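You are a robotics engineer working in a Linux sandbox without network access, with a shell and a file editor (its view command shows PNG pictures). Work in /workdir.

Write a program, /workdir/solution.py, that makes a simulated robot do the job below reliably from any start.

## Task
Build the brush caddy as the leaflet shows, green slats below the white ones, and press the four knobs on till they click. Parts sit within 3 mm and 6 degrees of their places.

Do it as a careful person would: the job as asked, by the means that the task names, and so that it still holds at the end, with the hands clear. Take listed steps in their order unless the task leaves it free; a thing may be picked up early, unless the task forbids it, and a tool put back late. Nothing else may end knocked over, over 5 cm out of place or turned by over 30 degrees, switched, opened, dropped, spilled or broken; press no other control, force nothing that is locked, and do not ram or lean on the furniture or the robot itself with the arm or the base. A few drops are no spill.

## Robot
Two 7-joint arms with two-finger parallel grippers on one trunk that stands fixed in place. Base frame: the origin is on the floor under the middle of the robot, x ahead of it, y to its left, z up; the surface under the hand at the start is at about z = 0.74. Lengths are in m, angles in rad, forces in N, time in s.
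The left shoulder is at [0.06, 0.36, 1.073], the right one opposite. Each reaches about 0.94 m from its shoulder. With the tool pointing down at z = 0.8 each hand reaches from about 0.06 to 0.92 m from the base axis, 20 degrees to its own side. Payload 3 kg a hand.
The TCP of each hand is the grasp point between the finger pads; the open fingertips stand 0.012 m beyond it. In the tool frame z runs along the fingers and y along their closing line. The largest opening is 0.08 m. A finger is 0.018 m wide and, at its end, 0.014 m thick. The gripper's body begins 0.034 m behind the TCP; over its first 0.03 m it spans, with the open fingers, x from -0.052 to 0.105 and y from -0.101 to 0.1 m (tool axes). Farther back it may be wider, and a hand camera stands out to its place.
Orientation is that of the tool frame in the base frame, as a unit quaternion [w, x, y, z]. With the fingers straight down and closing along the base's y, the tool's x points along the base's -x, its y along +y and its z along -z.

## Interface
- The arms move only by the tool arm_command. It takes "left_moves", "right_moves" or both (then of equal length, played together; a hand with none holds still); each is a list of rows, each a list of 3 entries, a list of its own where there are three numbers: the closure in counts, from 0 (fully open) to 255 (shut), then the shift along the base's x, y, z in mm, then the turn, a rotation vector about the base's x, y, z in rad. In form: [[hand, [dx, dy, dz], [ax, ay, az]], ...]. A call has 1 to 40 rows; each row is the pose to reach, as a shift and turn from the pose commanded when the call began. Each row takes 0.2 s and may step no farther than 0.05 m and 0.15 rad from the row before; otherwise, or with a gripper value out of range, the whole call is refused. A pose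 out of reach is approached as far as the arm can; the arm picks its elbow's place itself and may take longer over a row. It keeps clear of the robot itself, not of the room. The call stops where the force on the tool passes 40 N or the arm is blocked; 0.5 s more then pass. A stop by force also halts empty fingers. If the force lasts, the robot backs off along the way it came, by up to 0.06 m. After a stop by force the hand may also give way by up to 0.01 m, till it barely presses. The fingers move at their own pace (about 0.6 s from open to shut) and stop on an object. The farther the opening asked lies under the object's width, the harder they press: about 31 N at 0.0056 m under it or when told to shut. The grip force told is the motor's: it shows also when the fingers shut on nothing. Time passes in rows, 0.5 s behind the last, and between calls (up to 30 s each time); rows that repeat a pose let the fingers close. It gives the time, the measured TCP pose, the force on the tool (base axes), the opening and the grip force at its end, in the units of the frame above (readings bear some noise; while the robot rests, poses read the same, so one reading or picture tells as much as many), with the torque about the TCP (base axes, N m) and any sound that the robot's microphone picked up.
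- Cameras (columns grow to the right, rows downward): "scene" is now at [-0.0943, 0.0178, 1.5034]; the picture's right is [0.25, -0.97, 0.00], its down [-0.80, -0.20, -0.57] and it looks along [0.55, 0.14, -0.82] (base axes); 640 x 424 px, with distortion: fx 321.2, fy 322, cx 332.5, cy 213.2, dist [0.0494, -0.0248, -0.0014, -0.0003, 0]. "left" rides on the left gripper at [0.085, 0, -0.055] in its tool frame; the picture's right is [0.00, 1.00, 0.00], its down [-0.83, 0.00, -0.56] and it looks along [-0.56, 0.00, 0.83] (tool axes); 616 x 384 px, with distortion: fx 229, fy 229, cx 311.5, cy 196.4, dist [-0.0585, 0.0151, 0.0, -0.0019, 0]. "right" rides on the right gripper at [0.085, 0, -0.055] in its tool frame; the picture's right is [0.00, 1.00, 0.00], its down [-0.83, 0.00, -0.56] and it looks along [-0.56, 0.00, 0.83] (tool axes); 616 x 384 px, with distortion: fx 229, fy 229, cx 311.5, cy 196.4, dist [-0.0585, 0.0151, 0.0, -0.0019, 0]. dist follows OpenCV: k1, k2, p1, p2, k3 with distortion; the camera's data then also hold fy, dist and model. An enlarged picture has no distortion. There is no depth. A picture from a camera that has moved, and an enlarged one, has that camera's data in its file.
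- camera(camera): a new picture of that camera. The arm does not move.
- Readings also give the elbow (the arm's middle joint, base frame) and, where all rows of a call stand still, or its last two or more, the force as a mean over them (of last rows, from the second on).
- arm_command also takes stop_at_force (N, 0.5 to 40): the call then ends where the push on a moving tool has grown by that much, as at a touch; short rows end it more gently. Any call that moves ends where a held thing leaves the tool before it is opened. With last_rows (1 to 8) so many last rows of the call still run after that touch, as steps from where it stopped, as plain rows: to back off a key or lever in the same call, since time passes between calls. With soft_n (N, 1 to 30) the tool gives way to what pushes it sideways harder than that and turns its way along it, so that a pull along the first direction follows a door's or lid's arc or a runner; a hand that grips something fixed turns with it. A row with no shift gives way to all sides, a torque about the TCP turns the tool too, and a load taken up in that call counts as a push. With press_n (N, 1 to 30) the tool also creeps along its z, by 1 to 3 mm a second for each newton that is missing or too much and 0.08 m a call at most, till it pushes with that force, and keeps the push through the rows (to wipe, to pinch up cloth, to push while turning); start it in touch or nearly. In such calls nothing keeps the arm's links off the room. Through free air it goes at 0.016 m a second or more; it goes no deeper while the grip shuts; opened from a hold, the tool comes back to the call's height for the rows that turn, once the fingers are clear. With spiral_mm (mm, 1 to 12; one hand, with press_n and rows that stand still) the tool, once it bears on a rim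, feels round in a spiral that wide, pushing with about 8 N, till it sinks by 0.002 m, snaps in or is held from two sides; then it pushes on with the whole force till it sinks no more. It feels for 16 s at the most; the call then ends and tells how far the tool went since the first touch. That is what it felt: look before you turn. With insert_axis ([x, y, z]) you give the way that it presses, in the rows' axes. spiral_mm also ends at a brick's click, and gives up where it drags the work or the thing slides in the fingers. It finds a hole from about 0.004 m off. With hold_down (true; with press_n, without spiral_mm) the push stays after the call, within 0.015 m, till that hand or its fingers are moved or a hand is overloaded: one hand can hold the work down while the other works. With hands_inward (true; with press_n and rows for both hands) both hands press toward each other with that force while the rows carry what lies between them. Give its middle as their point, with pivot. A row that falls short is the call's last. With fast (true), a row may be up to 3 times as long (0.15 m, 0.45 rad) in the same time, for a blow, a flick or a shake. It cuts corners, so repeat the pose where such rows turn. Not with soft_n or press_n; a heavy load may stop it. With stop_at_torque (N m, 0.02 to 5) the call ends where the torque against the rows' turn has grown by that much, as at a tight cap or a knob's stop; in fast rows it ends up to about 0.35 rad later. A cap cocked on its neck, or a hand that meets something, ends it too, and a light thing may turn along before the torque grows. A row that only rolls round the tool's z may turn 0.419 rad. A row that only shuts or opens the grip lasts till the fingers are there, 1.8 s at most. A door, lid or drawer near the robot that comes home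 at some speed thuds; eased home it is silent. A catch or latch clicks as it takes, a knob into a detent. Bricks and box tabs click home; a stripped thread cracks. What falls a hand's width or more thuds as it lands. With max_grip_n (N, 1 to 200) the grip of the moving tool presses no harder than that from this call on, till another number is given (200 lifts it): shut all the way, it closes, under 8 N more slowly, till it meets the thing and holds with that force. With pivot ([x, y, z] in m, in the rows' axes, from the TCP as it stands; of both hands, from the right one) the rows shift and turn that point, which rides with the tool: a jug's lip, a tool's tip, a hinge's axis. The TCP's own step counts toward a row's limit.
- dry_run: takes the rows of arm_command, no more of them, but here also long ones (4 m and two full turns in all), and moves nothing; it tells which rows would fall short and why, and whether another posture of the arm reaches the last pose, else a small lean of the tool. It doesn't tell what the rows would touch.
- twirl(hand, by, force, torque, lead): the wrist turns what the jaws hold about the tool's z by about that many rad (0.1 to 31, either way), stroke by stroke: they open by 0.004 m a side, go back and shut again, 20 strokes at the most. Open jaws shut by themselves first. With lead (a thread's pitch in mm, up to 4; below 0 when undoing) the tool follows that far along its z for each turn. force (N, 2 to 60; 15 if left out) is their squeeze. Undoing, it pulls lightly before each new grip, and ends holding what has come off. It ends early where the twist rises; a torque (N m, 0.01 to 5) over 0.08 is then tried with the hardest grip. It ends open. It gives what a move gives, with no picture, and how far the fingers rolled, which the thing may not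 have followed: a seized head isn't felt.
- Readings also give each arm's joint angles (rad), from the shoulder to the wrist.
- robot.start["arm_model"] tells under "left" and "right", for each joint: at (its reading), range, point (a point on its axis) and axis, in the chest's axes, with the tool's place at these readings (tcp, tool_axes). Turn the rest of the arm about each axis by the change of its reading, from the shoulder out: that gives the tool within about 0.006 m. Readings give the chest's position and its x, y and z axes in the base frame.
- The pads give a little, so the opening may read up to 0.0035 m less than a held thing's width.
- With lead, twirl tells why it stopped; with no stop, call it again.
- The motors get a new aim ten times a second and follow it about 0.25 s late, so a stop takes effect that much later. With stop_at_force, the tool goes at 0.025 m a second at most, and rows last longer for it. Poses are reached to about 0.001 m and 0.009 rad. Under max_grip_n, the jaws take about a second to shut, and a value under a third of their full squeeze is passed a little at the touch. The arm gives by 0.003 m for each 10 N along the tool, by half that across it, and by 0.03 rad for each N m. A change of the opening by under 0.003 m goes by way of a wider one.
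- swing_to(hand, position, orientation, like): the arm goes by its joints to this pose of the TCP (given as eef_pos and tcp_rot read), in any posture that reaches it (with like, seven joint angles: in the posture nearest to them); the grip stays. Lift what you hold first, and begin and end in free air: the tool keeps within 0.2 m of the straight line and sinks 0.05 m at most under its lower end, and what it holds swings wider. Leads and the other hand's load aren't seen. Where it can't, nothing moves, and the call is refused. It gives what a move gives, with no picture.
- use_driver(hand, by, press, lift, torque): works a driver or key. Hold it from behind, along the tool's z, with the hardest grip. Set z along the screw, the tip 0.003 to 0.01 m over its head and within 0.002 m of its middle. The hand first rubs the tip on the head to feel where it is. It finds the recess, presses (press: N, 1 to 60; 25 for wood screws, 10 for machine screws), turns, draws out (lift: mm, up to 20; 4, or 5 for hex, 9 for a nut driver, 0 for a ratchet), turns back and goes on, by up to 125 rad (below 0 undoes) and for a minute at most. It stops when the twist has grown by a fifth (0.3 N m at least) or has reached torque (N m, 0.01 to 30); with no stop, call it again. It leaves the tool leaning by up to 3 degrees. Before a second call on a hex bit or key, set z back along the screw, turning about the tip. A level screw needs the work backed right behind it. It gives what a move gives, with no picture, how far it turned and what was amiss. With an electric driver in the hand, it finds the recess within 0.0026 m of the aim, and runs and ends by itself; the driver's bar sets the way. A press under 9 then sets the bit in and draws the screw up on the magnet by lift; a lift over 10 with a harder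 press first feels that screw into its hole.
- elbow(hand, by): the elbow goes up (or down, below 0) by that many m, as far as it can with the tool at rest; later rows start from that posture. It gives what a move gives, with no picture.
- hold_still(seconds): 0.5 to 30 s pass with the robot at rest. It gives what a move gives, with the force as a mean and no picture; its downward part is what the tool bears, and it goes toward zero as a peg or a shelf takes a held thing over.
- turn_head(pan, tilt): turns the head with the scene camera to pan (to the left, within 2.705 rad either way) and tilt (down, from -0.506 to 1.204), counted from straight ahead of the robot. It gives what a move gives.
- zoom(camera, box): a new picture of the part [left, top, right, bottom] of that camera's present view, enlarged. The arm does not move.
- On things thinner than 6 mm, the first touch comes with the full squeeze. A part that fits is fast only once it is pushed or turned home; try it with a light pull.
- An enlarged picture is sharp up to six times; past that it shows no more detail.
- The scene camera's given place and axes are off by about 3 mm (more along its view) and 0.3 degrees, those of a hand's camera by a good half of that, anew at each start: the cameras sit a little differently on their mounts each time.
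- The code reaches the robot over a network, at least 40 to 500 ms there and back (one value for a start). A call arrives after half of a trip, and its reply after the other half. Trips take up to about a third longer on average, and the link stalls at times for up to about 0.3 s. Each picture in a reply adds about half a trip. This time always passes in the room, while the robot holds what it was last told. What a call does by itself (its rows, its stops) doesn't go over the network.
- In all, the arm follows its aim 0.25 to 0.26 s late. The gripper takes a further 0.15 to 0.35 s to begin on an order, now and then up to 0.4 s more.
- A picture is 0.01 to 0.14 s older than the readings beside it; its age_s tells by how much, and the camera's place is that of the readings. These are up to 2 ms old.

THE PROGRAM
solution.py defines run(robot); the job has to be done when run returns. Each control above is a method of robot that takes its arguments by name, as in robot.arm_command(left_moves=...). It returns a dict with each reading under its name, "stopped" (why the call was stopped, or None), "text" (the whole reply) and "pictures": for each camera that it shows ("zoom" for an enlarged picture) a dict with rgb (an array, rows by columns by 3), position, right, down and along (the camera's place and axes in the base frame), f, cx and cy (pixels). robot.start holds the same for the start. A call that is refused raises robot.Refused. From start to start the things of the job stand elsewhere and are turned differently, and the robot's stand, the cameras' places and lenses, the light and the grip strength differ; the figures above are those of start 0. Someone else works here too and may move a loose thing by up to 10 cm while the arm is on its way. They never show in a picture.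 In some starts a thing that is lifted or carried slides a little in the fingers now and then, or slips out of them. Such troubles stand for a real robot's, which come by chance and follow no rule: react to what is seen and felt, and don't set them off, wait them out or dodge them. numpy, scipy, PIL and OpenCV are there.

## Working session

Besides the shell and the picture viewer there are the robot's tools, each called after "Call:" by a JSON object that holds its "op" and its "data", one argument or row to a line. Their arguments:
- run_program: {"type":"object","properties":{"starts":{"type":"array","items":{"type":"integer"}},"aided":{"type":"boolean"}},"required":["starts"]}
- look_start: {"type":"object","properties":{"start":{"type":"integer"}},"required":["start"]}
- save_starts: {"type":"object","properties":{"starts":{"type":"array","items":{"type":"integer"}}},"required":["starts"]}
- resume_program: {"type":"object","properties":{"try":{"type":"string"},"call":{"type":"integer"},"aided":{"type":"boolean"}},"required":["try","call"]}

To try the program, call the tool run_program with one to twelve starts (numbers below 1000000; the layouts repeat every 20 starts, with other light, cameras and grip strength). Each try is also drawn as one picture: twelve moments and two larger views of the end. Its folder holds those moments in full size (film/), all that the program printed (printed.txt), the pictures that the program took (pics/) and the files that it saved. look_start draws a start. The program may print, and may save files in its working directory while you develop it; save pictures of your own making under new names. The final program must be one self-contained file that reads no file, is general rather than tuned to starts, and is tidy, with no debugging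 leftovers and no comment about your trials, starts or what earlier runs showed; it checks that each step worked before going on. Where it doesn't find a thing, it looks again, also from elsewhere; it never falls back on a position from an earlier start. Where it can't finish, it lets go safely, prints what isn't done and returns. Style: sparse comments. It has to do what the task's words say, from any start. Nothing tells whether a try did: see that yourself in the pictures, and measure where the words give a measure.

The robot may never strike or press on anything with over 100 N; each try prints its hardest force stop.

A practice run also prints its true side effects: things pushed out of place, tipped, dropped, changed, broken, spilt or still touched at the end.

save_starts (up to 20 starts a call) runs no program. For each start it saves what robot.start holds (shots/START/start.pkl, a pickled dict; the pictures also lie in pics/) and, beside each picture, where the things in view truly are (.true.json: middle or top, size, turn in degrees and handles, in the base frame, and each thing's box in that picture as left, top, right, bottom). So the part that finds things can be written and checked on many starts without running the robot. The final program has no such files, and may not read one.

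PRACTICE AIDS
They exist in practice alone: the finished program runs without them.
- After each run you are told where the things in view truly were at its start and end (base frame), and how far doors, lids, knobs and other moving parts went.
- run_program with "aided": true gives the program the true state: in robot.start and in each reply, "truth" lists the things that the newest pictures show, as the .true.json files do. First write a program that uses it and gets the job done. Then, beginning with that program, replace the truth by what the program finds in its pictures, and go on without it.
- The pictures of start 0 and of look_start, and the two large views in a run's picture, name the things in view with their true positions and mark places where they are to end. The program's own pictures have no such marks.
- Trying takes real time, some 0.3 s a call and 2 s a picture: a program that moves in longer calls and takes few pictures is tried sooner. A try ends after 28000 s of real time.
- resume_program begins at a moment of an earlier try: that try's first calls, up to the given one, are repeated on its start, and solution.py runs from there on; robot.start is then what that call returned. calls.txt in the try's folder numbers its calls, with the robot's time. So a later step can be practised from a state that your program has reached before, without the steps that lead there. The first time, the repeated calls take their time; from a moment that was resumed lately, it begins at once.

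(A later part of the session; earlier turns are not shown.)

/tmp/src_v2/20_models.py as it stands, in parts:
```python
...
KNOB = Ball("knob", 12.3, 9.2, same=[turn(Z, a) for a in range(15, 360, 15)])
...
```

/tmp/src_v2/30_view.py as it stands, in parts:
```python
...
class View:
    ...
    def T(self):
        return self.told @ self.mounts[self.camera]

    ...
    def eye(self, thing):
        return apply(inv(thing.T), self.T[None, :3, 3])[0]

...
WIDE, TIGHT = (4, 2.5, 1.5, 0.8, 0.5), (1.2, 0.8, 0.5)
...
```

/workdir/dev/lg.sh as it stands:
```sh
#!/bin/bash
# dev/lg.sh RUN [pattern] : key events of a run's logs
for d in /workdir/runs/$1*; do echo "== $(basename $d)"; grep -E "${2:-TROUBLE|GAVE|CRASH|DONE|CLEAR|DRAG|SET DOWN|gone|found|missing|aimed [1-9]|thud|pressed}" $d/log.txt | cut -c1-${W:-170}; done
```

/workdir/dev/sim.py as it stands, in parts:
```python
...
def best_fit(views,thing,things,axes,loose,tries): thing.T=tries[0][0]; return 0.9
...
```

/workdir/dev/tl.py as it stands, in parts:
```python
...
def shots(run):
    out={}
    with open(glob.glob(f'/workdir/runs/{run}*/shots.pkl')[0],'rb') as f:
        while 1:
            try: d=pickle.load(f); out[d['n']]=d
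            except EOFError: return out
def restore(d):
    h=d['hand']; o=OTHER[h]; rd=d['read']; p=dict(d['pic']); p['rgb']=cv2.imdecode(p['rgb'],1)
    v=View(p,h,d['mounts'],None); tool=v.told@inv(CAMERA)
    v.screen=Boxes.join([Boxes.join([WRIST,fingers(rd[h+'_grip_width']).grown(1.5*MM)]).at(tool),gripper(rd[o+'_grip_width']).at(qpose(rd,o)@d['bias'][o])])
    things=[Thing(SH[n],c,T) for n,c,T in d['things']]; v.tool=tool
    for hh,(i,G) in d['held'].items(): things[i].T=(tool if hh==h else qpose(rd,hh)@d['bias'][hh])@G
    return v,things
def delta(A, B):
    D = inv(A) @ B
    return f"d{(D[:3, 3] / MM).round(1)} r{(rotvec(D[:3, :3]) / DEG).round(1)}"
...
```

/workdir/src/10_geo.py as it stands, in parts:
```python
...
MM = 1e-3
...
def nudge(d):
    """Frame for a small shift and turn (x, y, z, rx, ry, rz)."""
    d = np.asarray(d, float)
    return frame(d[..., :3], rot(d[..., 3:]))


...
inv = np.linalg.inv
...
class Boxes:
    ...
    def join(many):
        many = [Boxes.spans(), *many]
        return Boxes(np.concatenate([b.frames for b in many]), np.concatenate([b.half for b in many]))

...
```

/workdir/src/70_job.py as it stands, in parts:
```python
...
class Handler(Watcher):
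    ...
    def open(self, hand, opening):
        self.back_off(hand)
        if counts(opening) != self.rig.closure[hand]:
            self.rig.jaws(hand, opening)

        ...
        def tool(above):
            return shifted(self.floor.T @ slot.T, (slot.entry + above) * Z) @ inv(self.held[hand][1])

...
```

```bash
cd /workdir; dev/lg.sh 019 'TROUBLE|GAVE|CRASH|DONE|CLEAR|DRAG|SET DOWN|doubtful|found|missing|aimed [1-9]|thud|pressed|REFUSED|SLID|wiggled'
```

```text
== 019_start100
   38.6 c26 p8 found 24 0.62
   94.6 c52 p16   missing []
  132.1 c74 p22   wiggled 86.85 [0.4 0.7 0. ] 
  435.9 c224 p54   held 2 d[ 1.3  0.5 -1.5] r[0.1 3.7 0.2] 0.40 0.94 SLID
  521.4 c270 p64   wiggled 69.96 [-0.5  0.6  0.4] 
  532.4 c276 p65 DRAG green short slat [0.6  0.19 0.75] (7.941184639979338, [('left', array([0.61, 0.24]))])
  617.4 c326 p75   held 1 d[ 0.  -0.2 -1.1] r[-0.  -0.1 -0. ] 0.76 0.96 SLID
  719.1 c379 p87   wiggled 32.37 [-0.1  0.8  0. ] 
  878.4 c464 p106   wiggled 3.08 [-0.3  0.2  2.7] 
  885.0 c469 p107 DRAG white long slat [0.46 0.32 0.75] (6.863123276132541, [('left', array([0.46, 0.35]))])
  990.3 c523 p118   wiggled 30.35 [ 0.1 -0.4  0. ] 
 1096.8 c581 p130 DRAG top rail [0.28 0.38 0.75] (13.264130231322742, [('right', array([0.3 , 0.37])), ('right', array([0.3 , 0.37]))])
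 1110.2 c585 p130   REFUSED right [0.28 0.38 0.81] it found no way there; nothing moved
 1205.4 c644 p140   REFUSED right [0.3  0.33 0.8 ] it found no way there; nothing moved
 1249.8 c665 p145   wiggled 4.32 [0.1 1.  0.1] 
 1291.8 c693 p151   wiggled 0.71 [-0.7  0.6  3. ] 
 1294.7 c695 p151   pressed -0.19 [-0.3  0.3  1.5] snap
 1339.2 c723 p157   wiggled 0.90 [-0.3 -2.1 -0.4] 
 1342.2 c725 p157   pressed -0.40 [ 0.6 -0.8 -0.3] snap
 1370.0 c744 p161   held 1 d[-5.3  0.3  6. ] r[-0.  0. -0.] 0.33 0.88 SLID
 1386.8 c752 p163   held 1 d[ 7.4  0.2 -7.2] r[-0.  0. -0.] 0.46 0.91 SLID
 1406.8 c761 p165   held 1 d[-6.2 -0.   5.9] r[ 0. -0.  0.] 0.53 0.71 SLID
 1424.3 c769 p167   held 1 d[ 4.  -0.  -5.3] r[0. 0. 0.] 0.42 0.90 SLID
 1429.9 c772 p168   held 2 d[ 2.2  0.1 -1.4] r[-0.  0. -0.] 0.68 0.93 SLID
 1429.9 c772 p168 TROUBLE there is no place to put the knob down
 1434.8 c773 p168 TROUBLE there is no place to put the knob down
 1434.8 c773 p168 TROUBLE there is no place to put the knob down
 1434.8 c773 p168 TROUBLE there is no place to put the knob down
 1434.8 c773 p168 TROUBLE there is no place to put the knob down
 1434.8 c773 p168 TROUBLE there is no place to put the knob down
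 1434.8 c773 p168 TROUBLE there is no place to put the knob down
 1434.8 c773 p168 GAVE UP there is no place to put the knob down
== 019_start101
   38.2 c26 p8 found 24 0.70
  102.7 c52 p16   missing []
  168.7 c87 p25    > swing_to {'hand': 'left', 'position': [0.5706290581125163, 0.10215781787307246, 1.0765967054114571], 'orientation': [-0.0005232059930837269, -0.01914
  173.0 c87 p25 TROUBLE the post slipped out of the left hand
  230.3 c123 p36   found
  230.3 c123 p36   missing [('post', 'wood', 1)]
  343.2 c173 p47 TROUBLE there is no way to take a post
  406.2 c210 p58   found
  406.2 c210 p58   missing [('post', 'wood', 1)]
  406.2 c210 p58 TROUBLE there is no way to take a post
  423.4 c217 p60 TROUBLE the left hand has no free way
  481.8 c253 p71   found
  481.8 c253 p71   missing [('post', 'wood', 1)]
  481.8 c253 p71 TROUBLE there is no way to take a post
  546.7 c289 p82   found
  546.7 c289 p82   missing [('post', 'wood', 1)]
  546.7 c289 p82 TROUBLE there is no way to take a post
  612.0 c325 p93   found
  612.0 c325 p93   missing [('post', 'wood', 1)]
  612.0 c325 p93 TROUBLE there is no way to take a post
  676.8 c361 p104   found
  676.8 c361 p104   missing [('post', 'wood', 1)]
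  676.8 c361 p104 TROUBLE there is no way to take a post
  676.8 c361 p104 GAVE UP there is no way to take a post
== 019_start102
   31.3 c26 p8 found 24 0.64
   86.1 c52 p16   missing []
  493.9 c288 p69   held 1 d[-0.5  0.2 -0.5] r[ 0.  -1.9 -0. ] 0.75 0.95 SLID
  498.6 c291 p70   held 2 d[-0.4  0.1 -0. ] r[ 0.   1.7 -0. ] 0.70 0.86 SLID
  571.2 c332 p79   held 1 d[ 1.9 -0.  -1.5] r[ 0.  -1.3 -0.1] 0.74 0.92 SLID
  671.6 c392 p92   wiggled 36.73 [ 0.   0.1 -0.8] 
  916.6 c537 p122   pressed -0.05 [-3.6 -3.5 12.1] snap
  955.4 c563 p128   wiggled 1.06 [ 0.3 -0.4  2.8] 
  958.3 c565 p128   pressed -0.24 [-0.7 -0.2  1.3] snap
  993.4 c592 p134   wiggled 1.28 [0.6 0.5 2.4] 
  996.2 c594 p134   pressed 0.38 [ 0.3 -0.1  0.3] snap
 1038.0 c620 p140   held 1 d[-4.6  0.1  6.4] r[-0. -0.  0.] 0.74 0.90 SLID
 1040.6 c621 p140   pressed -5.45 [-2.3 -0.3  3.5] snap
 1048.5 c626 p141 DONE
== 019_start103
   32.8 c26 p8 found 24 0.50
   86.9 c52 p16   missing []
  260.1 c151 p38   wiggled 85.37 [-0.5 -0.1 -0.3] 
  485.9 c285 p67   wiggled 69.79 [ 0.3  0.  -0.2] 
  600.1 c354 p82   wiggled 33.42 [ 0.  -0.8 -0.4] 
  733.2 c431 p100   held 1 d[ 1.5 -0.2  1.4] r[ 0.   0.6 -0.1] 0.72 0.88 SLID
  848.1 c495 p113 DRAG top rail [0.32 0.16 0.75] (6.627067423564485, [('right', array([0.32, 0.22]))])
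  884.5 c520 p117   REFUSED right [0.32 0.24 0.9 ] it found no way there; nothing moved
  956.6 c558 p125   held 1 d[-8.6 -0.1  8.8] r[ 0. -0. -0.] 0.64 0.88 SLID
  961.4 c561 p126   held 2 d[10.   0.  -9.3] r[-0.  0. -0.] 0.50 0.78 SLID
  964.8 c564 p127   held 1 d[-9.6 -0.   9.1] r[ 0. -0. -0.] 0.70 0.87 SLID
  964.8 c565 p128   held 2 d[ 9.5 -0.  -9.3] r[ 0.  0. -0.] 0.58 0.75 SLID
  972.3 c568 p128   pressed -0.18 [-3.6 -4.5 14.1] snap
 1015.1 c596 p134   wiggled 2.77 [-0.2  0.   0.2] 
 1018.0 c598 p134   pressed -0.13 [-0.6 -0.1 -0.5] snap
 1055.6 c623 p139   pressed -0.59 [ 1.1  0.  -0.9] snap
 1093.0 c650 p145   wiggled 0.01 [-2.8 -0.7  3.1] snap
 1095.7 c652 p145   pressed 0.01 [-0.7  1.2  2. ] snap
 1107.1 c658 p146 DONE
== 019_start104
   34.2 c26 p8 found 24 0.61
   92.1 c51 p16   missing []
  181.5 c101 p28   wiggled 83.31 [ 0.1  0.5 -0.6] 
  252.8 c135 p35   REFUSED left [ 0.26 -0.33  0.86] it found no way there; nothing moved
  271.2 c143 p37   REFUSED left [ 0.26 -0.33  0.93] it found no way there; nothing moved
  349.2 c180 p45   wiggled 70.78 [ 0.1 -0.8 -0.3] 
  414.9 c215 p52 TROUBLE the green short slat is not where it was
  466.9 c250 p63   found green short slat [ 0.49 -0.46  0.75] [ 0.  1. -0.] 0.93;
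  466.9 c250 p63   missing []
  519.9 c278 p70   held 1 d[-1.8  1.  -0.5] r[ 0.  -0.4  0.1] 0.80 0.96 SLID
  538.5 c289 p73   wiggled 75.25 [-0.7  0.6 -0.3] 
  586.5 c314 p78   held 2 d[ 2.   0.2 -2.1] r[-0.1 -0.2 -0. ] 0.54 0.75 SLID
  611.0 c327 p81   held 1 d[2.9 1.  0.1] r[ 0.1 -0.4  0.2] 0.80 0.97 SLID
  704.8 c376 p92   held 1 d[-1.3  0.8 -1. ] r[ 0.  -0.6  0. ] 0.82 0.99 SLID
  765.9 c412 p101   held 2 d[-1.  -0.3  1.2] r[ 0.  -0.2 -0.2] 0.65 0.84 SLID
  859.7 c461 p111   held 1 d[1.3 0.2 0.6] r[-0.   0.4  0. ] 0.50 0.72 SLID
  947.2 c508 p122   held 1 d[2.4 0.7 9.2] r[ 0.1 18.7  0.1] 0.41 0.87 SLID
  952.4 c511 p123   held 2 d[ -1.    0.1 -10.1] r[ -0.  -19.1   0. ] 0.40 0.81 SLID
  962.3 c516 p124   wiggled 31.87 [0.2 0.6 0. ] 
 1005.0 c540 p129   held 2 d[-0.6  1.2  0.7] r[0.4 0.  0.1] 0.51 0.71 SLID
 1140.8 c614 p144   held 1 d[-10.3  -0.2  11.2] r[ 0. -0. -0.] 0.59 0.76 SLID
 1145.2 c617 p145   held 2 d[ 11.3   0.  -11.7] r[-0.  0. -0.] 0.52 0.69 SLID
 1156.5 c623 p146   pressed -0.19 [-4.8 -3.1 15.3] snap
 1187.0 c642 p150   held 1 d[-8.5 -0.2  9.9] r[ 0. -0. -0.] 0.60 0.81 SLID
 1191.8 c645 p151   held 2 d[  8.2   0.1 -10.1] r[-0.  0.  0.] 0.39 0.79 SLID
 1195.4 c648 p152   held 1 d[-8.8 -0.2 10. ] r[ 0. -0. -0.] 0.48 0.71 SLID
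 1195.4 c649 p153   held 2 d[  9.    0.1 -10. ] r[-0.  0.  0.] 0.39 0.70 SLID
 1203.3 c652 p153   pressed -0.02 [-1.5 -0.2 -0.3] snap
 1243.3 c678 p158   pressed -0.13 [-0.8  0.2  0.1] snap
 1281.1 c702 p163   pressed -0.40 [0.3 0.4 0.6] snap
 1289.5 c707 p164 DONE
== 019_start106
   44.7 c26 p8 found 24 0.66
  110.2 c51 p16   missing []
  217.3 c101 p28   wiggled 83.83 [-0.7 -0.4  0.5] 
  403.9 c185 p46   wiggled 70.97 [-0.1 -1.2 -0.2] 
  486.8 c222 p54   held 1 d[2.7 0.3 0.4] r[ 0.  -0.1  0. ] 0.77 0.98 SLID
  785.7 c361 p84   wiggled 30.02 [-0.4  0.7 -0.1] 
 1132.9 c521 p119   wiggled 1.25 [-0.4 -1.   0.6] 
 1173.0 c541 p123   held 1 d[-5.9  0.2  6.2] r[-0.  0. -0.] 0.56 0.73 SLID
 1179.3 c545 p124   held 1 d[ 6.2  0.1 -6.1] r[-0.  0. -0.] 0.61 0.76 SLID
 1209.6 c559 p127   pressed -0.26 [-4.2 -3.9 12.2] snap
 1262.0 c587 p134   wiggled -0.31 [ 1.2 -1.3  2.8] snap
 1265.7 c589 p134   pressed -0.41 [1.1 0.3 0.8] snap
 1320.2 c618 p140   wiggled 0.94 [-0.8  0.3  0.7] 
 1323.6 c620 p140   pressed -0.06 [0.3 0.4 0.8] snap
 1373.7 c644 p145   pressed -0.17 [-3.7  4.6 13.2] snap
 1386.6 c650 p146 DONE
```

View /workdir/runs/019_start102/film.png

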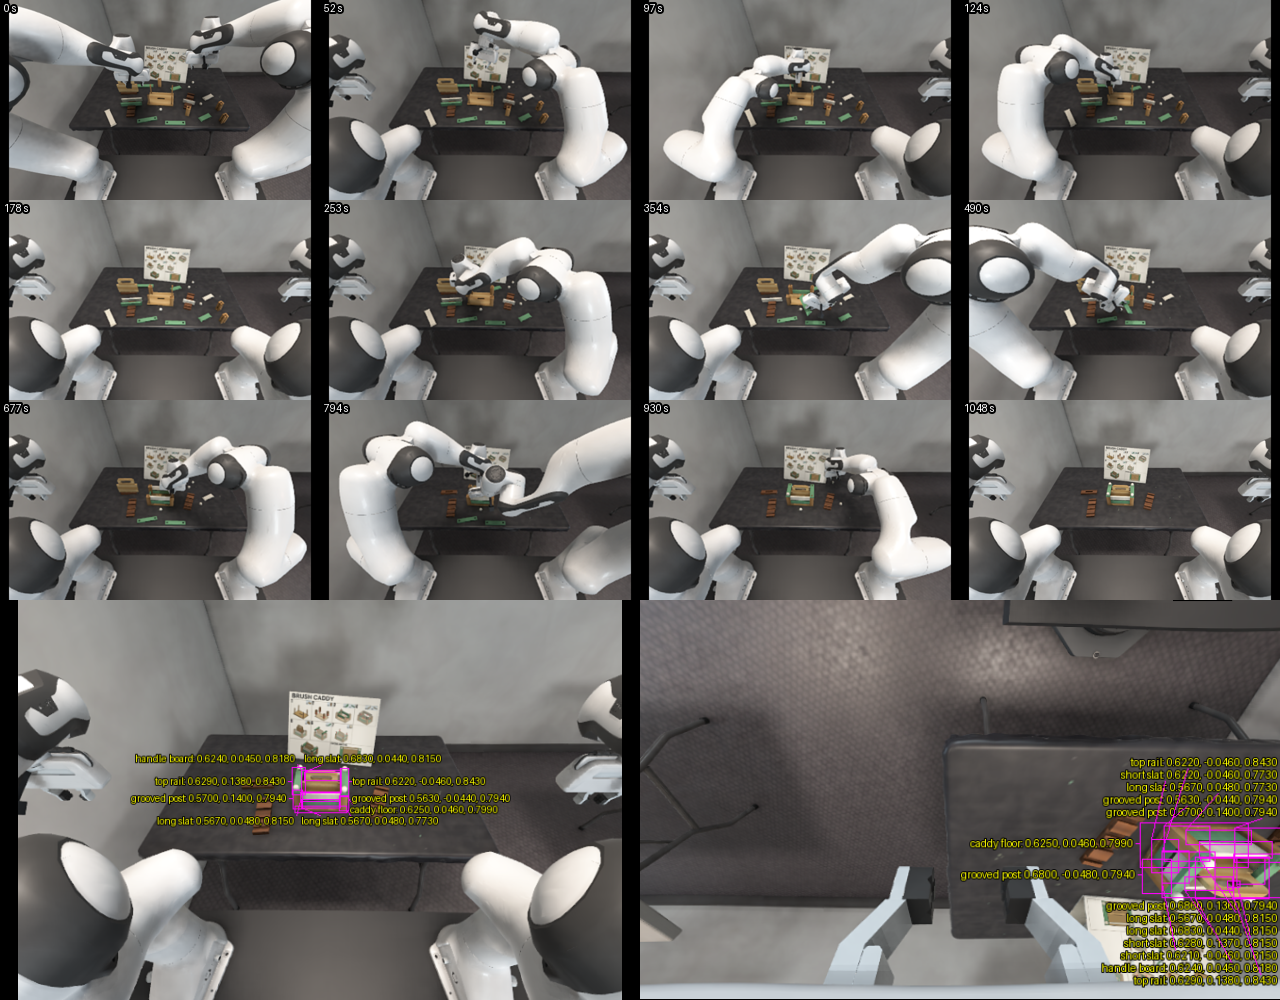

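```bash
cd /workdir; cat dev/show2.py; sed -n '/^ *1260/,$p' runs/019_start100/log.txt | head -5; awk '$1>1255' runs/019_start100/log.txt | grep -v swing | cut -c1-170 | head -70
```

```text
# python3 dev/show2.py scale cols RUN:n[r|c] ...   (r raw, c classes)
exec(open('/workdir/dev/tl.py').read())
ims=[]; C={}
for a in sys.argv[3:]:
    run,n=a.split(':'); S=C.setdefault(run,None) or C.__setitem__(run,shots(run)) or C[run]
    v,things=restore(S[int(n.rstrip('rc'))]); k=float(sys.argv[1])*616/v.size[0]
    im=cv2.resize(classim(v),None,fx=k,fy=k) if n[-1]=='c' else draw(v,things,[] if n[-1]=='r' else None,k)
    cv2.putText(im,a,(4,16),0,.5,(255,255,0),1); ims.append(im)
save('show',ims,int(sys.argv[2]))
 1255.8 c670 p146   caddy d[-0.4 -0.1  0. ] r[ 0.   0.  -0.3] 0.68 0.93
 1255.8 c670 p146   seated d[0.1 0.1 0.3] r[ 0.  -0.   0.2] 0.89
 1255.8 c670 p146 PLAN knob [0.54 0.02 0.75] 2.42 ['r31']
 1264.9 c676 p147   spot knob 0.98 0.91 d[-0.5  0.7 -0. ] r[0. 0. 0.]
 1269.6 c679 p148   spot knob 0.98 0.62 d[ 0.6  0.7 -0. ] r[ 0. -0.  0.]
 1271.1 c680 p148   closed 22.50 [-0.6  0.5 -0.8] d[-0.3  0.3  0.1] r[-0.   0.1  0. ]
 1273.2 c681 p148  ON (1.3, ['r0'], array([-92., -58., 118.]))
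 1279.9 c685 p149   caddy d[-0.   0.2  0. ] r[-0.  0. -0.] 0.72 0.96
 1279.9 c685 p149   held 1 d[ 0.1 -0.   0. ] r[ 0.  0. -0.] 0.91 0.91 
 1283.4 c688 p150   caddy d[-0.1  0.2  0. ] r[-0.  -0.   0.1] 0.72 0.97
 1283.4 c688 p150   held 1 d[ 0.1 -0.  -0. ] r[ 0.  0. -0.] 0.96 0.96 
 1285.4 c689 p150   aimed 0 d[-0.3 -0.1 -0.4] r[0.  0.3 0.4]
 1285.4 c690 p150    > arm_command {'soft_n': 30, 'stop_at_force': 3} row 8 (right hand): the force on the tool changed by as much as  | None [[0.2, 0.2, -0.9]]
 1287.6 c690 p150   down 6.42 of 0.00 [ 0.2  0.2 -0.9] [-0.05  0.01  0.01] 
 1288.8 c692 p151   held 1 d[ 0. -0. -0.] r[ 0.  0. -0.] 0.96 0.96 
 1291.8 c693 p151   wiggled 0.71 [-0.7  0.6  3. ] 
 1291.8 c694 p151    > arm_command {'soft_n': 30, 'stop_at_force': 3} row 3 (right hand): the force on the tool changed by as much as  | snap [[-0.1, 0.6, 0.2]]
 1293.0 c694 p151   down -0.19 of 0.00 [-0.1  0.6  0.2] [ 0.07 -0.03  0.  ] snap
 1293.0 c695 p151    > arm_command {'soft_n': 30, 'stop_at_force': 8} row 6 (right hand): the force on the tool changed by as much as  | None [[-0.3, 0.3, 1.5]]
 1294.7 c695 p151   pressed -0.19 [-0.3  0.3  1.5] snap
 1299.8 c699 p152   caddy d[ 0.4 -0.2  0. ] r[-0. -0. -0.] 0.72 0.95
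 1299.8 c699 p152   seated d[-0.3 -0.1 -0.1] r[-0.  0.  0.] 0.98
 1299.8 c699 p152 PLAN knob [ 0.23 -0.08  0.75] 2.96 ['l4']
 1313.7 c706 p153   spot knob 0.98 0.89 d[ 0.6  0.5 -0. ] r[ 0. -0. -0.]
 1318.3 c709 p154   spot knob 0.98 0.69 d[ 0.4 -0.   0. ] r[-0. -0.  0.]
 1320.0 c710 p154   closed 22.50 [ 0.1 -0.7 -0.1] d[-1.  -0.4  0.3] r[-0.2 -0.  -0.1]
 1322.2 c711 p154  ON (1.0, ['l0'], array([ 92., -58., 118.]))
 1327.1 c715 p155   caddy d[-0.8 -2.5  0. ] r[ 0.  -0.   0.3] 0.78 0.87
 1327.1 c715 p155   held 1 d[0.1 0.1 0.1] r[-0.  0. -0.] 0.87 0.87 
 1330.9 c718 p156   caddy d[-0.1 -0.   0. ] r[ 0. -0.  0.] 0.76 0.86
 1330.9 c718 p156   held 1 d[0.1 0.1 0.1] r[-0.  0. -0.] 0.86 0.86 
 1332.9 c719 p156   aimed 0 d[-0.1  0.1 -0.1] r[-0.3  0.2  0.5]
 1332.9 c720 p156    > arm_command {'soft_n': 30, 'stop_at_force': 3} row 8 (left hand): the force on the tool changed by as much as w | None [[-0.9, -0.6, 1.2]]
 1335.1 c720 p156   down 6.50 of 0.00 [-0.9 -0.6  1.2] [-0.02  0.02  0.  ] 
 1336.3 c722 p157   held 1 d[0.  0.1 0. ] r[-0.  0. -0.] 0.86 0.86 
 1339.2 c723 p157   wiggled 0.90 [-0.3 -2.1 -0.4] 
 1339.2 c724 p157    > arm_command {'soft_n': 30, 'stop_at_force': 3} row 3 (left hand): the force on the tool changed by as much as w | snap [[0.1, -0.9, -0.9]]
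 1340.4 c724 p157   down -0.40 of 0.00 [ 0.1 -0.9 -0.9] [0.03 0.06 0.05] snap
 1340.4 c725 p157    > arm_command {'soft_n': 30, 'stop_at_force': 8} row 6 (left hand): the force on the tool changed by as much as w | None [[0.6, -0.8, -0.3]]
 1342.2 c725 p157   pressed -0.40 [ 0.6 -0.8 -0.3] snap
 1347.3 c729 p158   caddy d[0.5 0.1 0. ] r[ 0.  -0.   0.5] 0.79 0.88
 1347.3 c729 p158   seated d[ 0.  -1.1 -0.1] r[-0. -0. -0.] 0.98
 1347.3 c729 p158 PLAN knob [ 0.3  -0.16  0.75] 3.11 ['l17']
 1355.2 c734 p159   spot knob 0.98 0.91 d[1.3 0.5 0. ] r[ 0. -0.  0.]
 1360.0 c737 p160   spot knob 0.93 0.52 d[0.3 0.1 0. ] r[ 0. -0. -0.]
 1361.7 c738 p160   closed 22.80 [ 0.4 -0.2  0.3] d[-0.8 -0.4 -0.7] r[ 0.  -0.2 -0.1]
 1363.8 c739 p160  ON (1.9, ['l0'], array([ 92.,  58., 118.]))
 1370.0 c744 p161   caddy d[ 1.4 -0.   0. ] r[-0.  -0.  -0.1] 0.68 0.91
 1370.0 c744 p161   held 1 d[-5.3  0.3  6. ] r[-0.  0. -0.] 0.33 0.88 SLID
 1375.1 c747 p162   register d[-0.3  1.6  0.4] r[-0.1 -0.1  0. ]
 1375.1 c747 p162   held 2 d[ 6.7  0.1 -6.6] r[-0.  0. -0.] 0.49 0.57 
 1377.0 c748 p162  ON (0.1, ['l0'], array([ 92.,  58., 118.]))
 1386.8 c752 p163   caddy d[-1.1  0.2  0. ] r[-0.  -0.  -0.1] 0.80 0.88
 1386.8 c752 p163   held 1 d[ 7.4  0.2 -7.2] r[-0.  0. -0.] 0.46 0.91 SLID
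 1394.9 c756 p164   register d[0.6 1.2 0.4] r[-0.1  0.   0. ]
 1394.9 c756 p164   held 2 d[ 0.5  0.1 -0.3] r[-0.  0. -0.] 0.91 0.91 
 1394.9 c756 p164  ON (3.1, ['l0'], array([ 92.,  58., 118.]))
 1406.8 c761 p165   caddy d[ 1. -0.  0.] r[-0. -0.  0.] 0.66 0.91
 1406.8 c761 p165   held 1 d[-6.2 -0.   5.9] r[ 0. -0.  0.] 0.53 0.71 SLID
 1412.1 c764 p166   register d[-0.   1.   0.6] r[-0.1 -0.1 -0.1]
 1412.1 c764 p166   held 2 d[-0.1  0.1  0.2] r[-0. -0. -0.] 0.64 0.67 
 1414.0 c765 p166  ON (0.1, ['l0'], array([ 92.,  58., 118.]))
 1424.3 c769 p167   caddy d[-0.8 -0.   0. ] r[-0.  -0.  -0.1] 0.75 0.89
 1424.3 c769 p167   held 1 d[ 4.  -0.  -5.3] r[0. 0. 0.] 0.42 0.90 SLID
 1429.9 c772 p168   register d[0.6 1.5 0.8] r[-0.1 -0.   0.1]
 1429.9 c772 p168   held 2 d[ 2.2  0.1 -1.4] r[-0.  0. -0.] 0.68 0.93 SLID
 1429.9 c772 p168  ON None
 1429.9 c772 p168 TROUBLE there is no place to put the knob down
 1434.8 c773 p168 TROUBLE there is no place to put the knob down
 1434.8 c773 p168 TROUBLE there is no place to put the knob down
```

```bash
cd /workdir; python3 dev/show2.py 1 3 019_start100:149r 019_start100:150r 019_start100:159r 019_start100:160r 019_start100:161r 019_start100:162r 019_start100:163r 019_start100:167r 019_start100:168r
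```

```text
(no output)
```

View /workdir/pics/show.png

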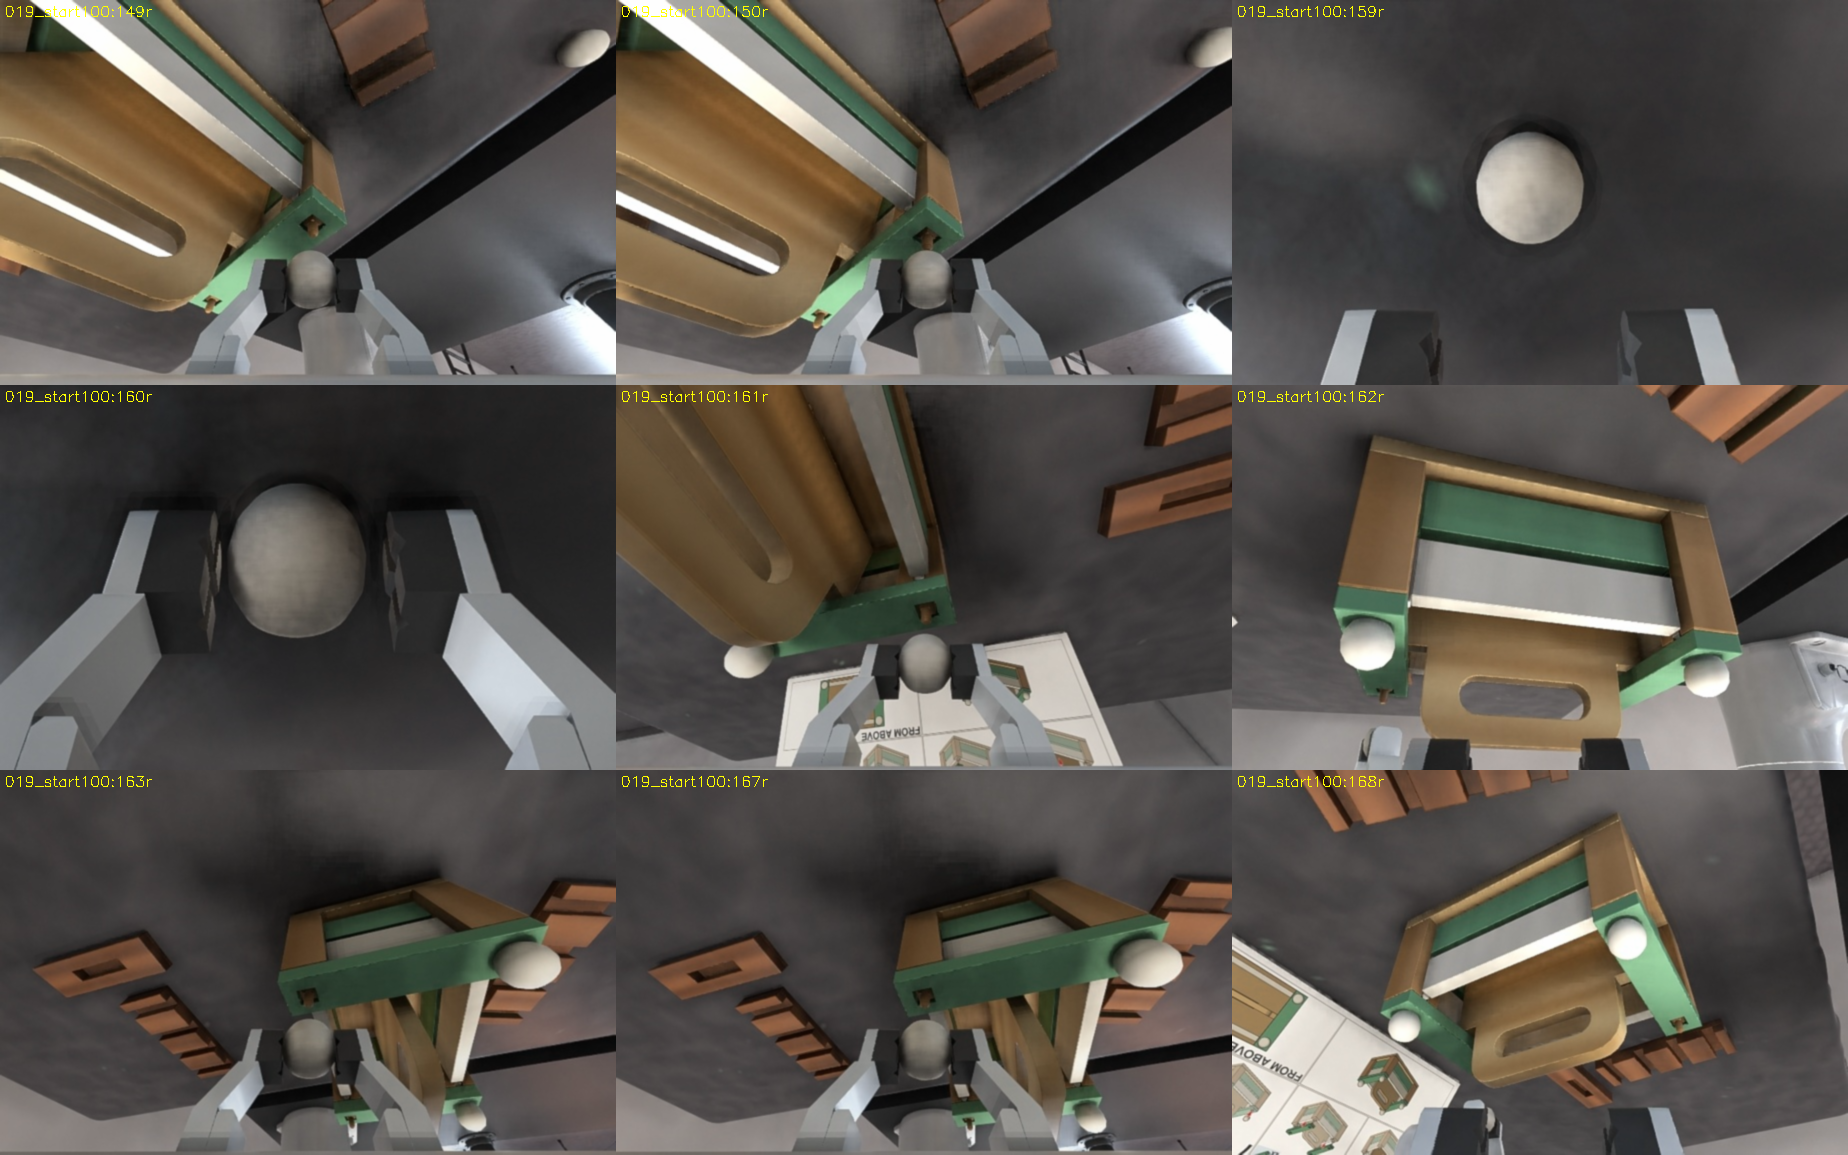

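```bash
cd /workdir; grep -l "slipped\|left the tool" runs/*/log.txt; grep -h "slipped" runs/*/log.txt | head -20; cat > dev/t18.py <<'EOF'
# own-view steady share of held parts, plain vs shade colour
exec(open('/workdir/dev/tl.py').read())
for run in sys.argv[1:]:
    S=shots(run); print('==',run)
    for n,d in S.items():
        if d['hand'] in d['held']:
            v,th=restore(d); i,G=d['held'][d['hand']]; t=th[i]
            if t.colour!='white': continue
            v.colours['shade']=np.clip(1-v.colours['green']-v.colours['wood'],0,1)
            out=[]
            for col in ('white','shade'):
                t.colour=col; tool=v.tool; turning=t.shape is not KNOB
                steady=best_fit([v],t,th,tool[:3,:3],np.array([.4,.4,.4,3,3,3])*MM,[(tool@G,TIGHT[1:],0)])
                slips=itertools.product((0,-6,6),[0],(0,-5,6,12,18),[0],(0,-140,140,-280,280)[:5 if turning else 1],[0])
                tries=[(tool@nudge(np.array(x)*MM)@G,WIDE,0.04*any(x)) for x in slips]
                share=best_fit([v],t,th,tool[:3,:3],np.array([4,.6,4,5*turning,80*turning,5*turning])*MM,[(tool@G,TIGHT,0),*tries]) if steady<0.85 else steady
                out.append(f"{steady:.2f} {share:.2f} "+(delta(np.eye(4),inv(tool)@t.T@inv(G)) if share>steady+.15 else ''))
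            if out[0][10:] or out[1][10:] or float(out[1][:4])<0.75: print(n,t.shape.name,' | '.join(out),flush=True)
EOF
export OMP_NUM_THREADS=1; python3 dev/t18.py 019_start100 019_start102 019_start106 > /tmp/a.txt & python3 dev/t18.py 019_start103 019_start104 > /tmp/b.txt; wait; cat /tmp/a.txt /tmp/b.txt
```

```text
runs/014_start78/log.txt
runs/017_start84/log.txt
runs/017_start88/log.txt
runs/019_start101/log.txt
  485.6 c226 p56 TROUBLE the green short slat slipped out of the right hand
  702.9 c369 p89 TROUBLE the green short slat slipped out of the left hand
  173.0 c87 p25 TROUBLE the post slipped out of the left hand
== 019_start100
161 knob 0.38 0.84 d[-3.5  0.2  4.4] r[-0. -0. -0.] | 0.88 0.88 
163 knob 0.47 0.90 d[ 5.9  0.1 -6.3] r[-0.  0. -0.] | 0.53 0.95 d[ 6.6  0.1 -6.7] r[-0.  0. -0.]
165 knob 0.56 0.77 d[-6.  -0.   5.7] r[ 0. -0.  0.] | 0.96 0.96 
167 knob 0.38 0.91 d[ 4.  -0.  -5.3] r[0. 0. 0.] | 0.43 0.93 d[ 5.9  0.  -6.4] r[-0. -0. -0.]
== 019_start102
79 long slat 0.74 0.91 d[ 1.9 -0.  -1.5] r[ 0.  -1.3 -0.1] | 0.80 0.98 d[ 1.8  0.1 -0.6] r[ 0.  -0.9 -0.2]
101 short slat 0.61 0.67  | 0.79 0.95 d[-1.7  0.3  0.3] r[-0.  -0.3  0. ]
121 knob 0.67 0.80  | 0.74 0.88 
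140 knob 0.74 0.91 d[ 4.4 -0.2 -2.8] r[ 0. -0. -0.] | 0.89 0.89 
== 019_start106
82 long slat 0.69 0.75  | 0.82 0.98 d[ 2.1  0.3 -0.5] r[ 0.  -0.2  0. ]
123 knob 0.56 0.74 d[-6.   0.2  6.4] r[-0. -0. -0.] | 0.83 0.83 
124 knob 0.70 0.75  | 0.62 0.96 d[ 6.3  0.1 -6.3] r[-0.  0. -0.]
== 019_start103
91 short slat 0.46 0.58  | 0.72 0.92 d[-8.2  0.1 13.3] r[-0.  14.5  0. ]
99 short slat 0.71 0.86  | 0.74 0.88 
100 short slat 0.72 0.89 d[ 1.5 -0.2  1.4] r[ 0.   0.6 -0.1] | 0.75 0.90 d[ 2.3 -0.2 -0.9] r[ 0.  -1.8 -0. ]
125 knob 0.62 0.91 d[-8.8 -0.1  9. ] r[ 0. -0. -0.] | 0.96 0.96 
127 knob 0.68 0.91 d[-9.7 -0.   9.2] r[ 0. -0. -0.] | 0.95 0.95 
== 019_start104
92 long slat 0.82 0.99 d[-1.3  0.8 -1. ] r[ 0.  -0.6  0. ] | 0.81 0.99 d[-1.3  0.7 -0.5] r[ 0.  -0.5  0.1]
111 short slat 0.50 0.71 d[1.3 0.2 0.6] r[-0.   0.4  0. ] | 0.69 0.96 d[1.2 0.2 0.6] r[-0.   0.4  0.1]
121 short slat 0.74 0.83  | 0.78 0.94 d[-1.6  0.8 -0.6] r[ 0.  -0.3  0.1]
144 knob 0.60 0.76 d[-10.3  -0.2  11.3] r[ 0. -0. -0.] | 0.94 0.94 
152 knob 0.47 0.76 d[-10.8  -0.2  12.1] r[ 0. -0. -0.] | 0.79 0.95 d[0.4 0.  0.2] r[-0.  0.  0.]
```

```bash
cd /workdir; for r in 014_start78 017_start84 017_start88 019_start101; do echo == $r; grep -n -B7 -A6 -m1 "slipped\|left the tool" runs/$r/log.txt | cut -c1-220; done; grep -n -A3 -B1 "left the tool" runs/019_start101/replies.txt | cut -c1-400; ls runs
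```

```text
== 014_start78
31-  147.9 c78 p22   travel right 27 [ 0.28 -0.56  1.12] off 3.13 0.30 dq 0.40
32-  154.0 c80 p22   travel left 22 [ 0.52 -0.07  0.86] off 5.47 0.36 dq 0.34
33-  154.0 c81 p23   spot post [(np.float64(0.85), np.float64(0.89)), (np.float64(0.93), np.float64(0.93)), (np.float64(0.8), np.float64(0.86)), (np.float64(0.73), np.float64(0.84))] d[ 0.7  1.8 -0. ] r[ 0.   0.  90.5]
34-  154.0 c81 p23 PLAN post [ 0.52 -0.07  0.78] 0.46 [('left', np.int64(12))]
35-  154.0 c82 p24   spot post [(np.float64(0.91), np.float64(0.94)), (np.float64(0.77), np.float64(0.86)), (np.float64(0.68), np.float64(0.83)), (np.float64(0.84), np.float64(0.91))] d[ 0.  0. -0.] r[0.  0.  0.2]
36-  160.9 c86 p25   spot post [(np.float64(0.91), np.float64(0.79)), (np.float64(0.81), np.float64(0.69)), (np.float64(0.77), np.float64(0.84)), (np.float64(0.87), np.float64(0.8))] d[ 0.   0.1 -0. ] r[ 0.   0.  -0.4]
37-  162.3 c87 p25   closed 30.00 [-1.4 -0.3  1.6] d[-0.5  0.3 -0.2] r[ 0.   0.2 -0.4]
38:  164.2 c89 p25    > arm_command {} stopped in row 17 (left hand): the held thing left the tool; the commanded pose is now the measured one | None [[-0.4, -1.0, 0.8]]
39-  169.4 c90 p25   travel left 17 [0.78 0.09 0.96] off 11.51 2.71 dq 0.08
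40-  169.4 c90 p25 TROUBLE the left hand did not get through (stopped in row 17 (left hand): the held thing left the tool; the commanded pose is now the measured one)
== 017_start84
146-  464.2 c217 p54 PLAN green short slat [ 0.46 -0.37  0.75] 13.72 ['r254', 'l145']
147-  464.2 c217 p54   elbow before [ 0.61  0.56 -0.02  1.91 -0.17  0.99 -0.34] [-1.75 -0.81  2.27  1.89  0.5   1.07 -0.79]
148-  469.9 c218 p54   elbow after [-2.09 -0.62  2.65  1.92  0.15  0.99 -0.56]
149-  475.8 c220 p54   travel right 19 [ 0.49 -0.35  0.8 ] off 1.92 0.42 dq 2.37
150-  475.8 c221 p55   spot green short slat 0.89 0.83 d[1.7 0.  0.3] r[-0.   0.6  0. ]
151-  480.7 c224 p56   spot green short slat 0.77 0.83 d[-0.3  0.  -0. ] r[ 0. -0.  0.]
152-  483.1 c225 p56   closed 34.30 [0.3 0.4 0.4] d[-0.1  0.9  0.1] r[ 0.5  0.1 -0.2]
153:  483.1 c226 p56    > arm_command {'soft_n': 30, 'stop_at_force': 12} row 7 (right hand): the held thing left the tool; the commanded  | None [[0.0, 1.1, -0.2]]
154-  485.6 c226 p56 TROUBLE the green short slat slipped out of the right hand
155-  485.6 c226 p56   elbow before [ 0.17  0.42 -0.04  2.32 -0.41  0.86 -0.36] [-2.16 -0.61  2.35  2.33  0.17  0.81 -0.78]
156-  487.4 c227 p56   elbow after [-2.68 -0.45  2.82  2.33 -0.25  0.82 -0.48]
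157-  493.0 c229 p56   travel right 17 [ 0.28 -0.56  1.12] off 3.49 0.38 dq 2.36
158-  517.6 c247 p64   caddy d[-0.8 -0.9  0. ] r[ 0.  -0.   0.2] 0.68 0.95
159-  517.6 c247 p64   found green short slat [ 0.47 -0.37  0.75] [-0.  1.  0.] 0.79;
== 017_start88
239-  678.4 c359 p87   caddy d[ 0.9 -2.2  0. ] r[ 0.  -0.   0.2] 0.75 0.96
240-  678.4 c359 p87 PLAN green short slat [ 0.6  -0.06  0.76] 2.92 ['l401']
241-  692.4 c362 p87   travel left 37 [ 0.61 -0.07  0.82] off 3.56 0.19 dq 0.30
242-  692.4 c363 p88   spot green short slat 0.98 0.96 d[0.9 1.6 0. ] r[-0.   0.  -0.1]
243-  696.8 c366 p89   spot green short slat 0.97 0.94 d[-0.5  0.2  0. ] r[-0.   0.   0.1]
244-  698.2 c367 p89   closed 11.60 [-0.9 -0.7  0.8] d[-0.3 -0.3  0. ] r[0.4 0.1 0.1]
245-  700.3 c368 p89  ON (2.3, ['l0'], array([92.,  0., 33.]))
246:  700.3 c369 p89    > arm_command {} row 8 (left hand): the held thing left the tool; the commanded p | None [[-0.9, -0.7, -0.1]]
247-  702.9 c369 p89 TROUBLE the green short slat slipped out of the left hand
248-  712.3 c372 p89   travel left 34 [0.28 0.56 1.12] off 3.49 0.29 dq 0.06
249-  733.8 c390 p97   caddy d[0. 0. 0.] r[-0. -0.  0.] 0.74 0.96
250-  733.8 c390 p97   found green short slat [ 0.67 -0.1   0.76] [0. 0. 1.] 0.84;
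251-  733.8 c390 p97   missing []
252-  733.8 c390 p97 PLAN green short slat [ 0.67 -0.1   0.76] 12.98 ['r431']
== 019_start101
44-  157.3 c78 p22   swing left [0.79 0.06 0.86] off 1.19 0.13 dq 0.03
45-  158.7 c80 p23   spot post 0.93 0.94 d[1.2 0.6 0. ] r[ -0.    0.  179.8]
46-  158.7 c80 p23 PLAN post [0.79 0.06 0.78] 0.44 ['l2']
47-  158.7 c81 p24   spot post 0.95 0.94 d[-0. -0.  0.] r[ 0.  0. -0.]
48-  164.5 c84 p25   spot post 0.97 0.95 d[ 0.4 -0.2  0. ] r[-0.   0.  -0.2]
49-  166.5 c85 p25   closed 29.60 [-1.4 -0.5  0.1] d[-0.8  0.4  0.6] r[-0.1 -0.1  0.6]
50-  168.7 c86 p25  ON (0.2, ['l0'], array([ 92., -58.,  54.]))
51:  168.7 c87 p25    > swing_to {'hand': 'left', 'position': [0.5706290581125163, 0.10215781787307246, 1.0765967054114571], 'orientation': [-0.0005232059930837269, -0.01914565483883577, 0.9998165682043145, -1.0021389648
52-  173.0 c87 p25 TROUBLE the post slipped out of the left hand
53-  175.9 c88 p25   swing left [0.28 0.56 1.12] off 1.12 0.22 dq 0.02
54-  178.1 c89 p25   swing left [0.44 0.46 1.09] off 1.38 0.31 dq 0.00
55-  182.9 c92 p26   swing left [0.7  0.46 1.09] off 1.27 0.18 dq 0.03
56-  186.4 c95 p27   swing left [0.7  0.18 1.09] off 1.69 0.45 dq 0.01
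57-  191.4 c98 p28   swing left [0.44 0.18 1.09] off 1.08 0.13 dq 0.08
1424-heard: thud
1425:stopped (left hand): the held thing left the tool; the commanded pose is now the measured one
1426-#88 swing_to {'hand': 'left', 'position': [0.28, 0.56, 1.12], 'orientation': [0.0, 0.0, 1.0, 0.0], 'like': [-0.7373608409241927, -0.851358489590851, 3.5168941624776225e-05, 2.6751144223491106, -0.00025760019377093146, 1.3177802510292576, -0.7375363326819424]}
1427-clock: 175.9
1428-left_eef_pos: [0.2796, 0.5598, 1.1203]
002_start1
003_start0
004_start0
005_start0
006_start0
007_start20
007_start21
007_start22
007_start23
008_start21
009_start22
010_start22
011_start21
011_start22
011_start23
012_start40
012_start41
012_start42
012_start43
012_start44
012_start45
012_start46
012_start47
012_start48
012_start49
013_start50
013_start51
013_start52
013_start53
013_start54
013_start55
013_start56
013_start57
013_start58
013_start59
014_start64
014_start68
014_start74
014_start78
015_start64
015_start74
016_start74
017_start80
017_start84
017_start88
017_start89
017_start94
017_start98
018_start64
018_start74
019_start100
019_start101
019_start102
019_start103
019_start104
019_start106
```

```bash
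cd /workdir; python3 dev/show2.py 1 3 019_start101:25r 019_start101:28r 019_start101:32r 019_start101:34r 019_start101:35r 019_start101:36r
```

```text
(no output)
```

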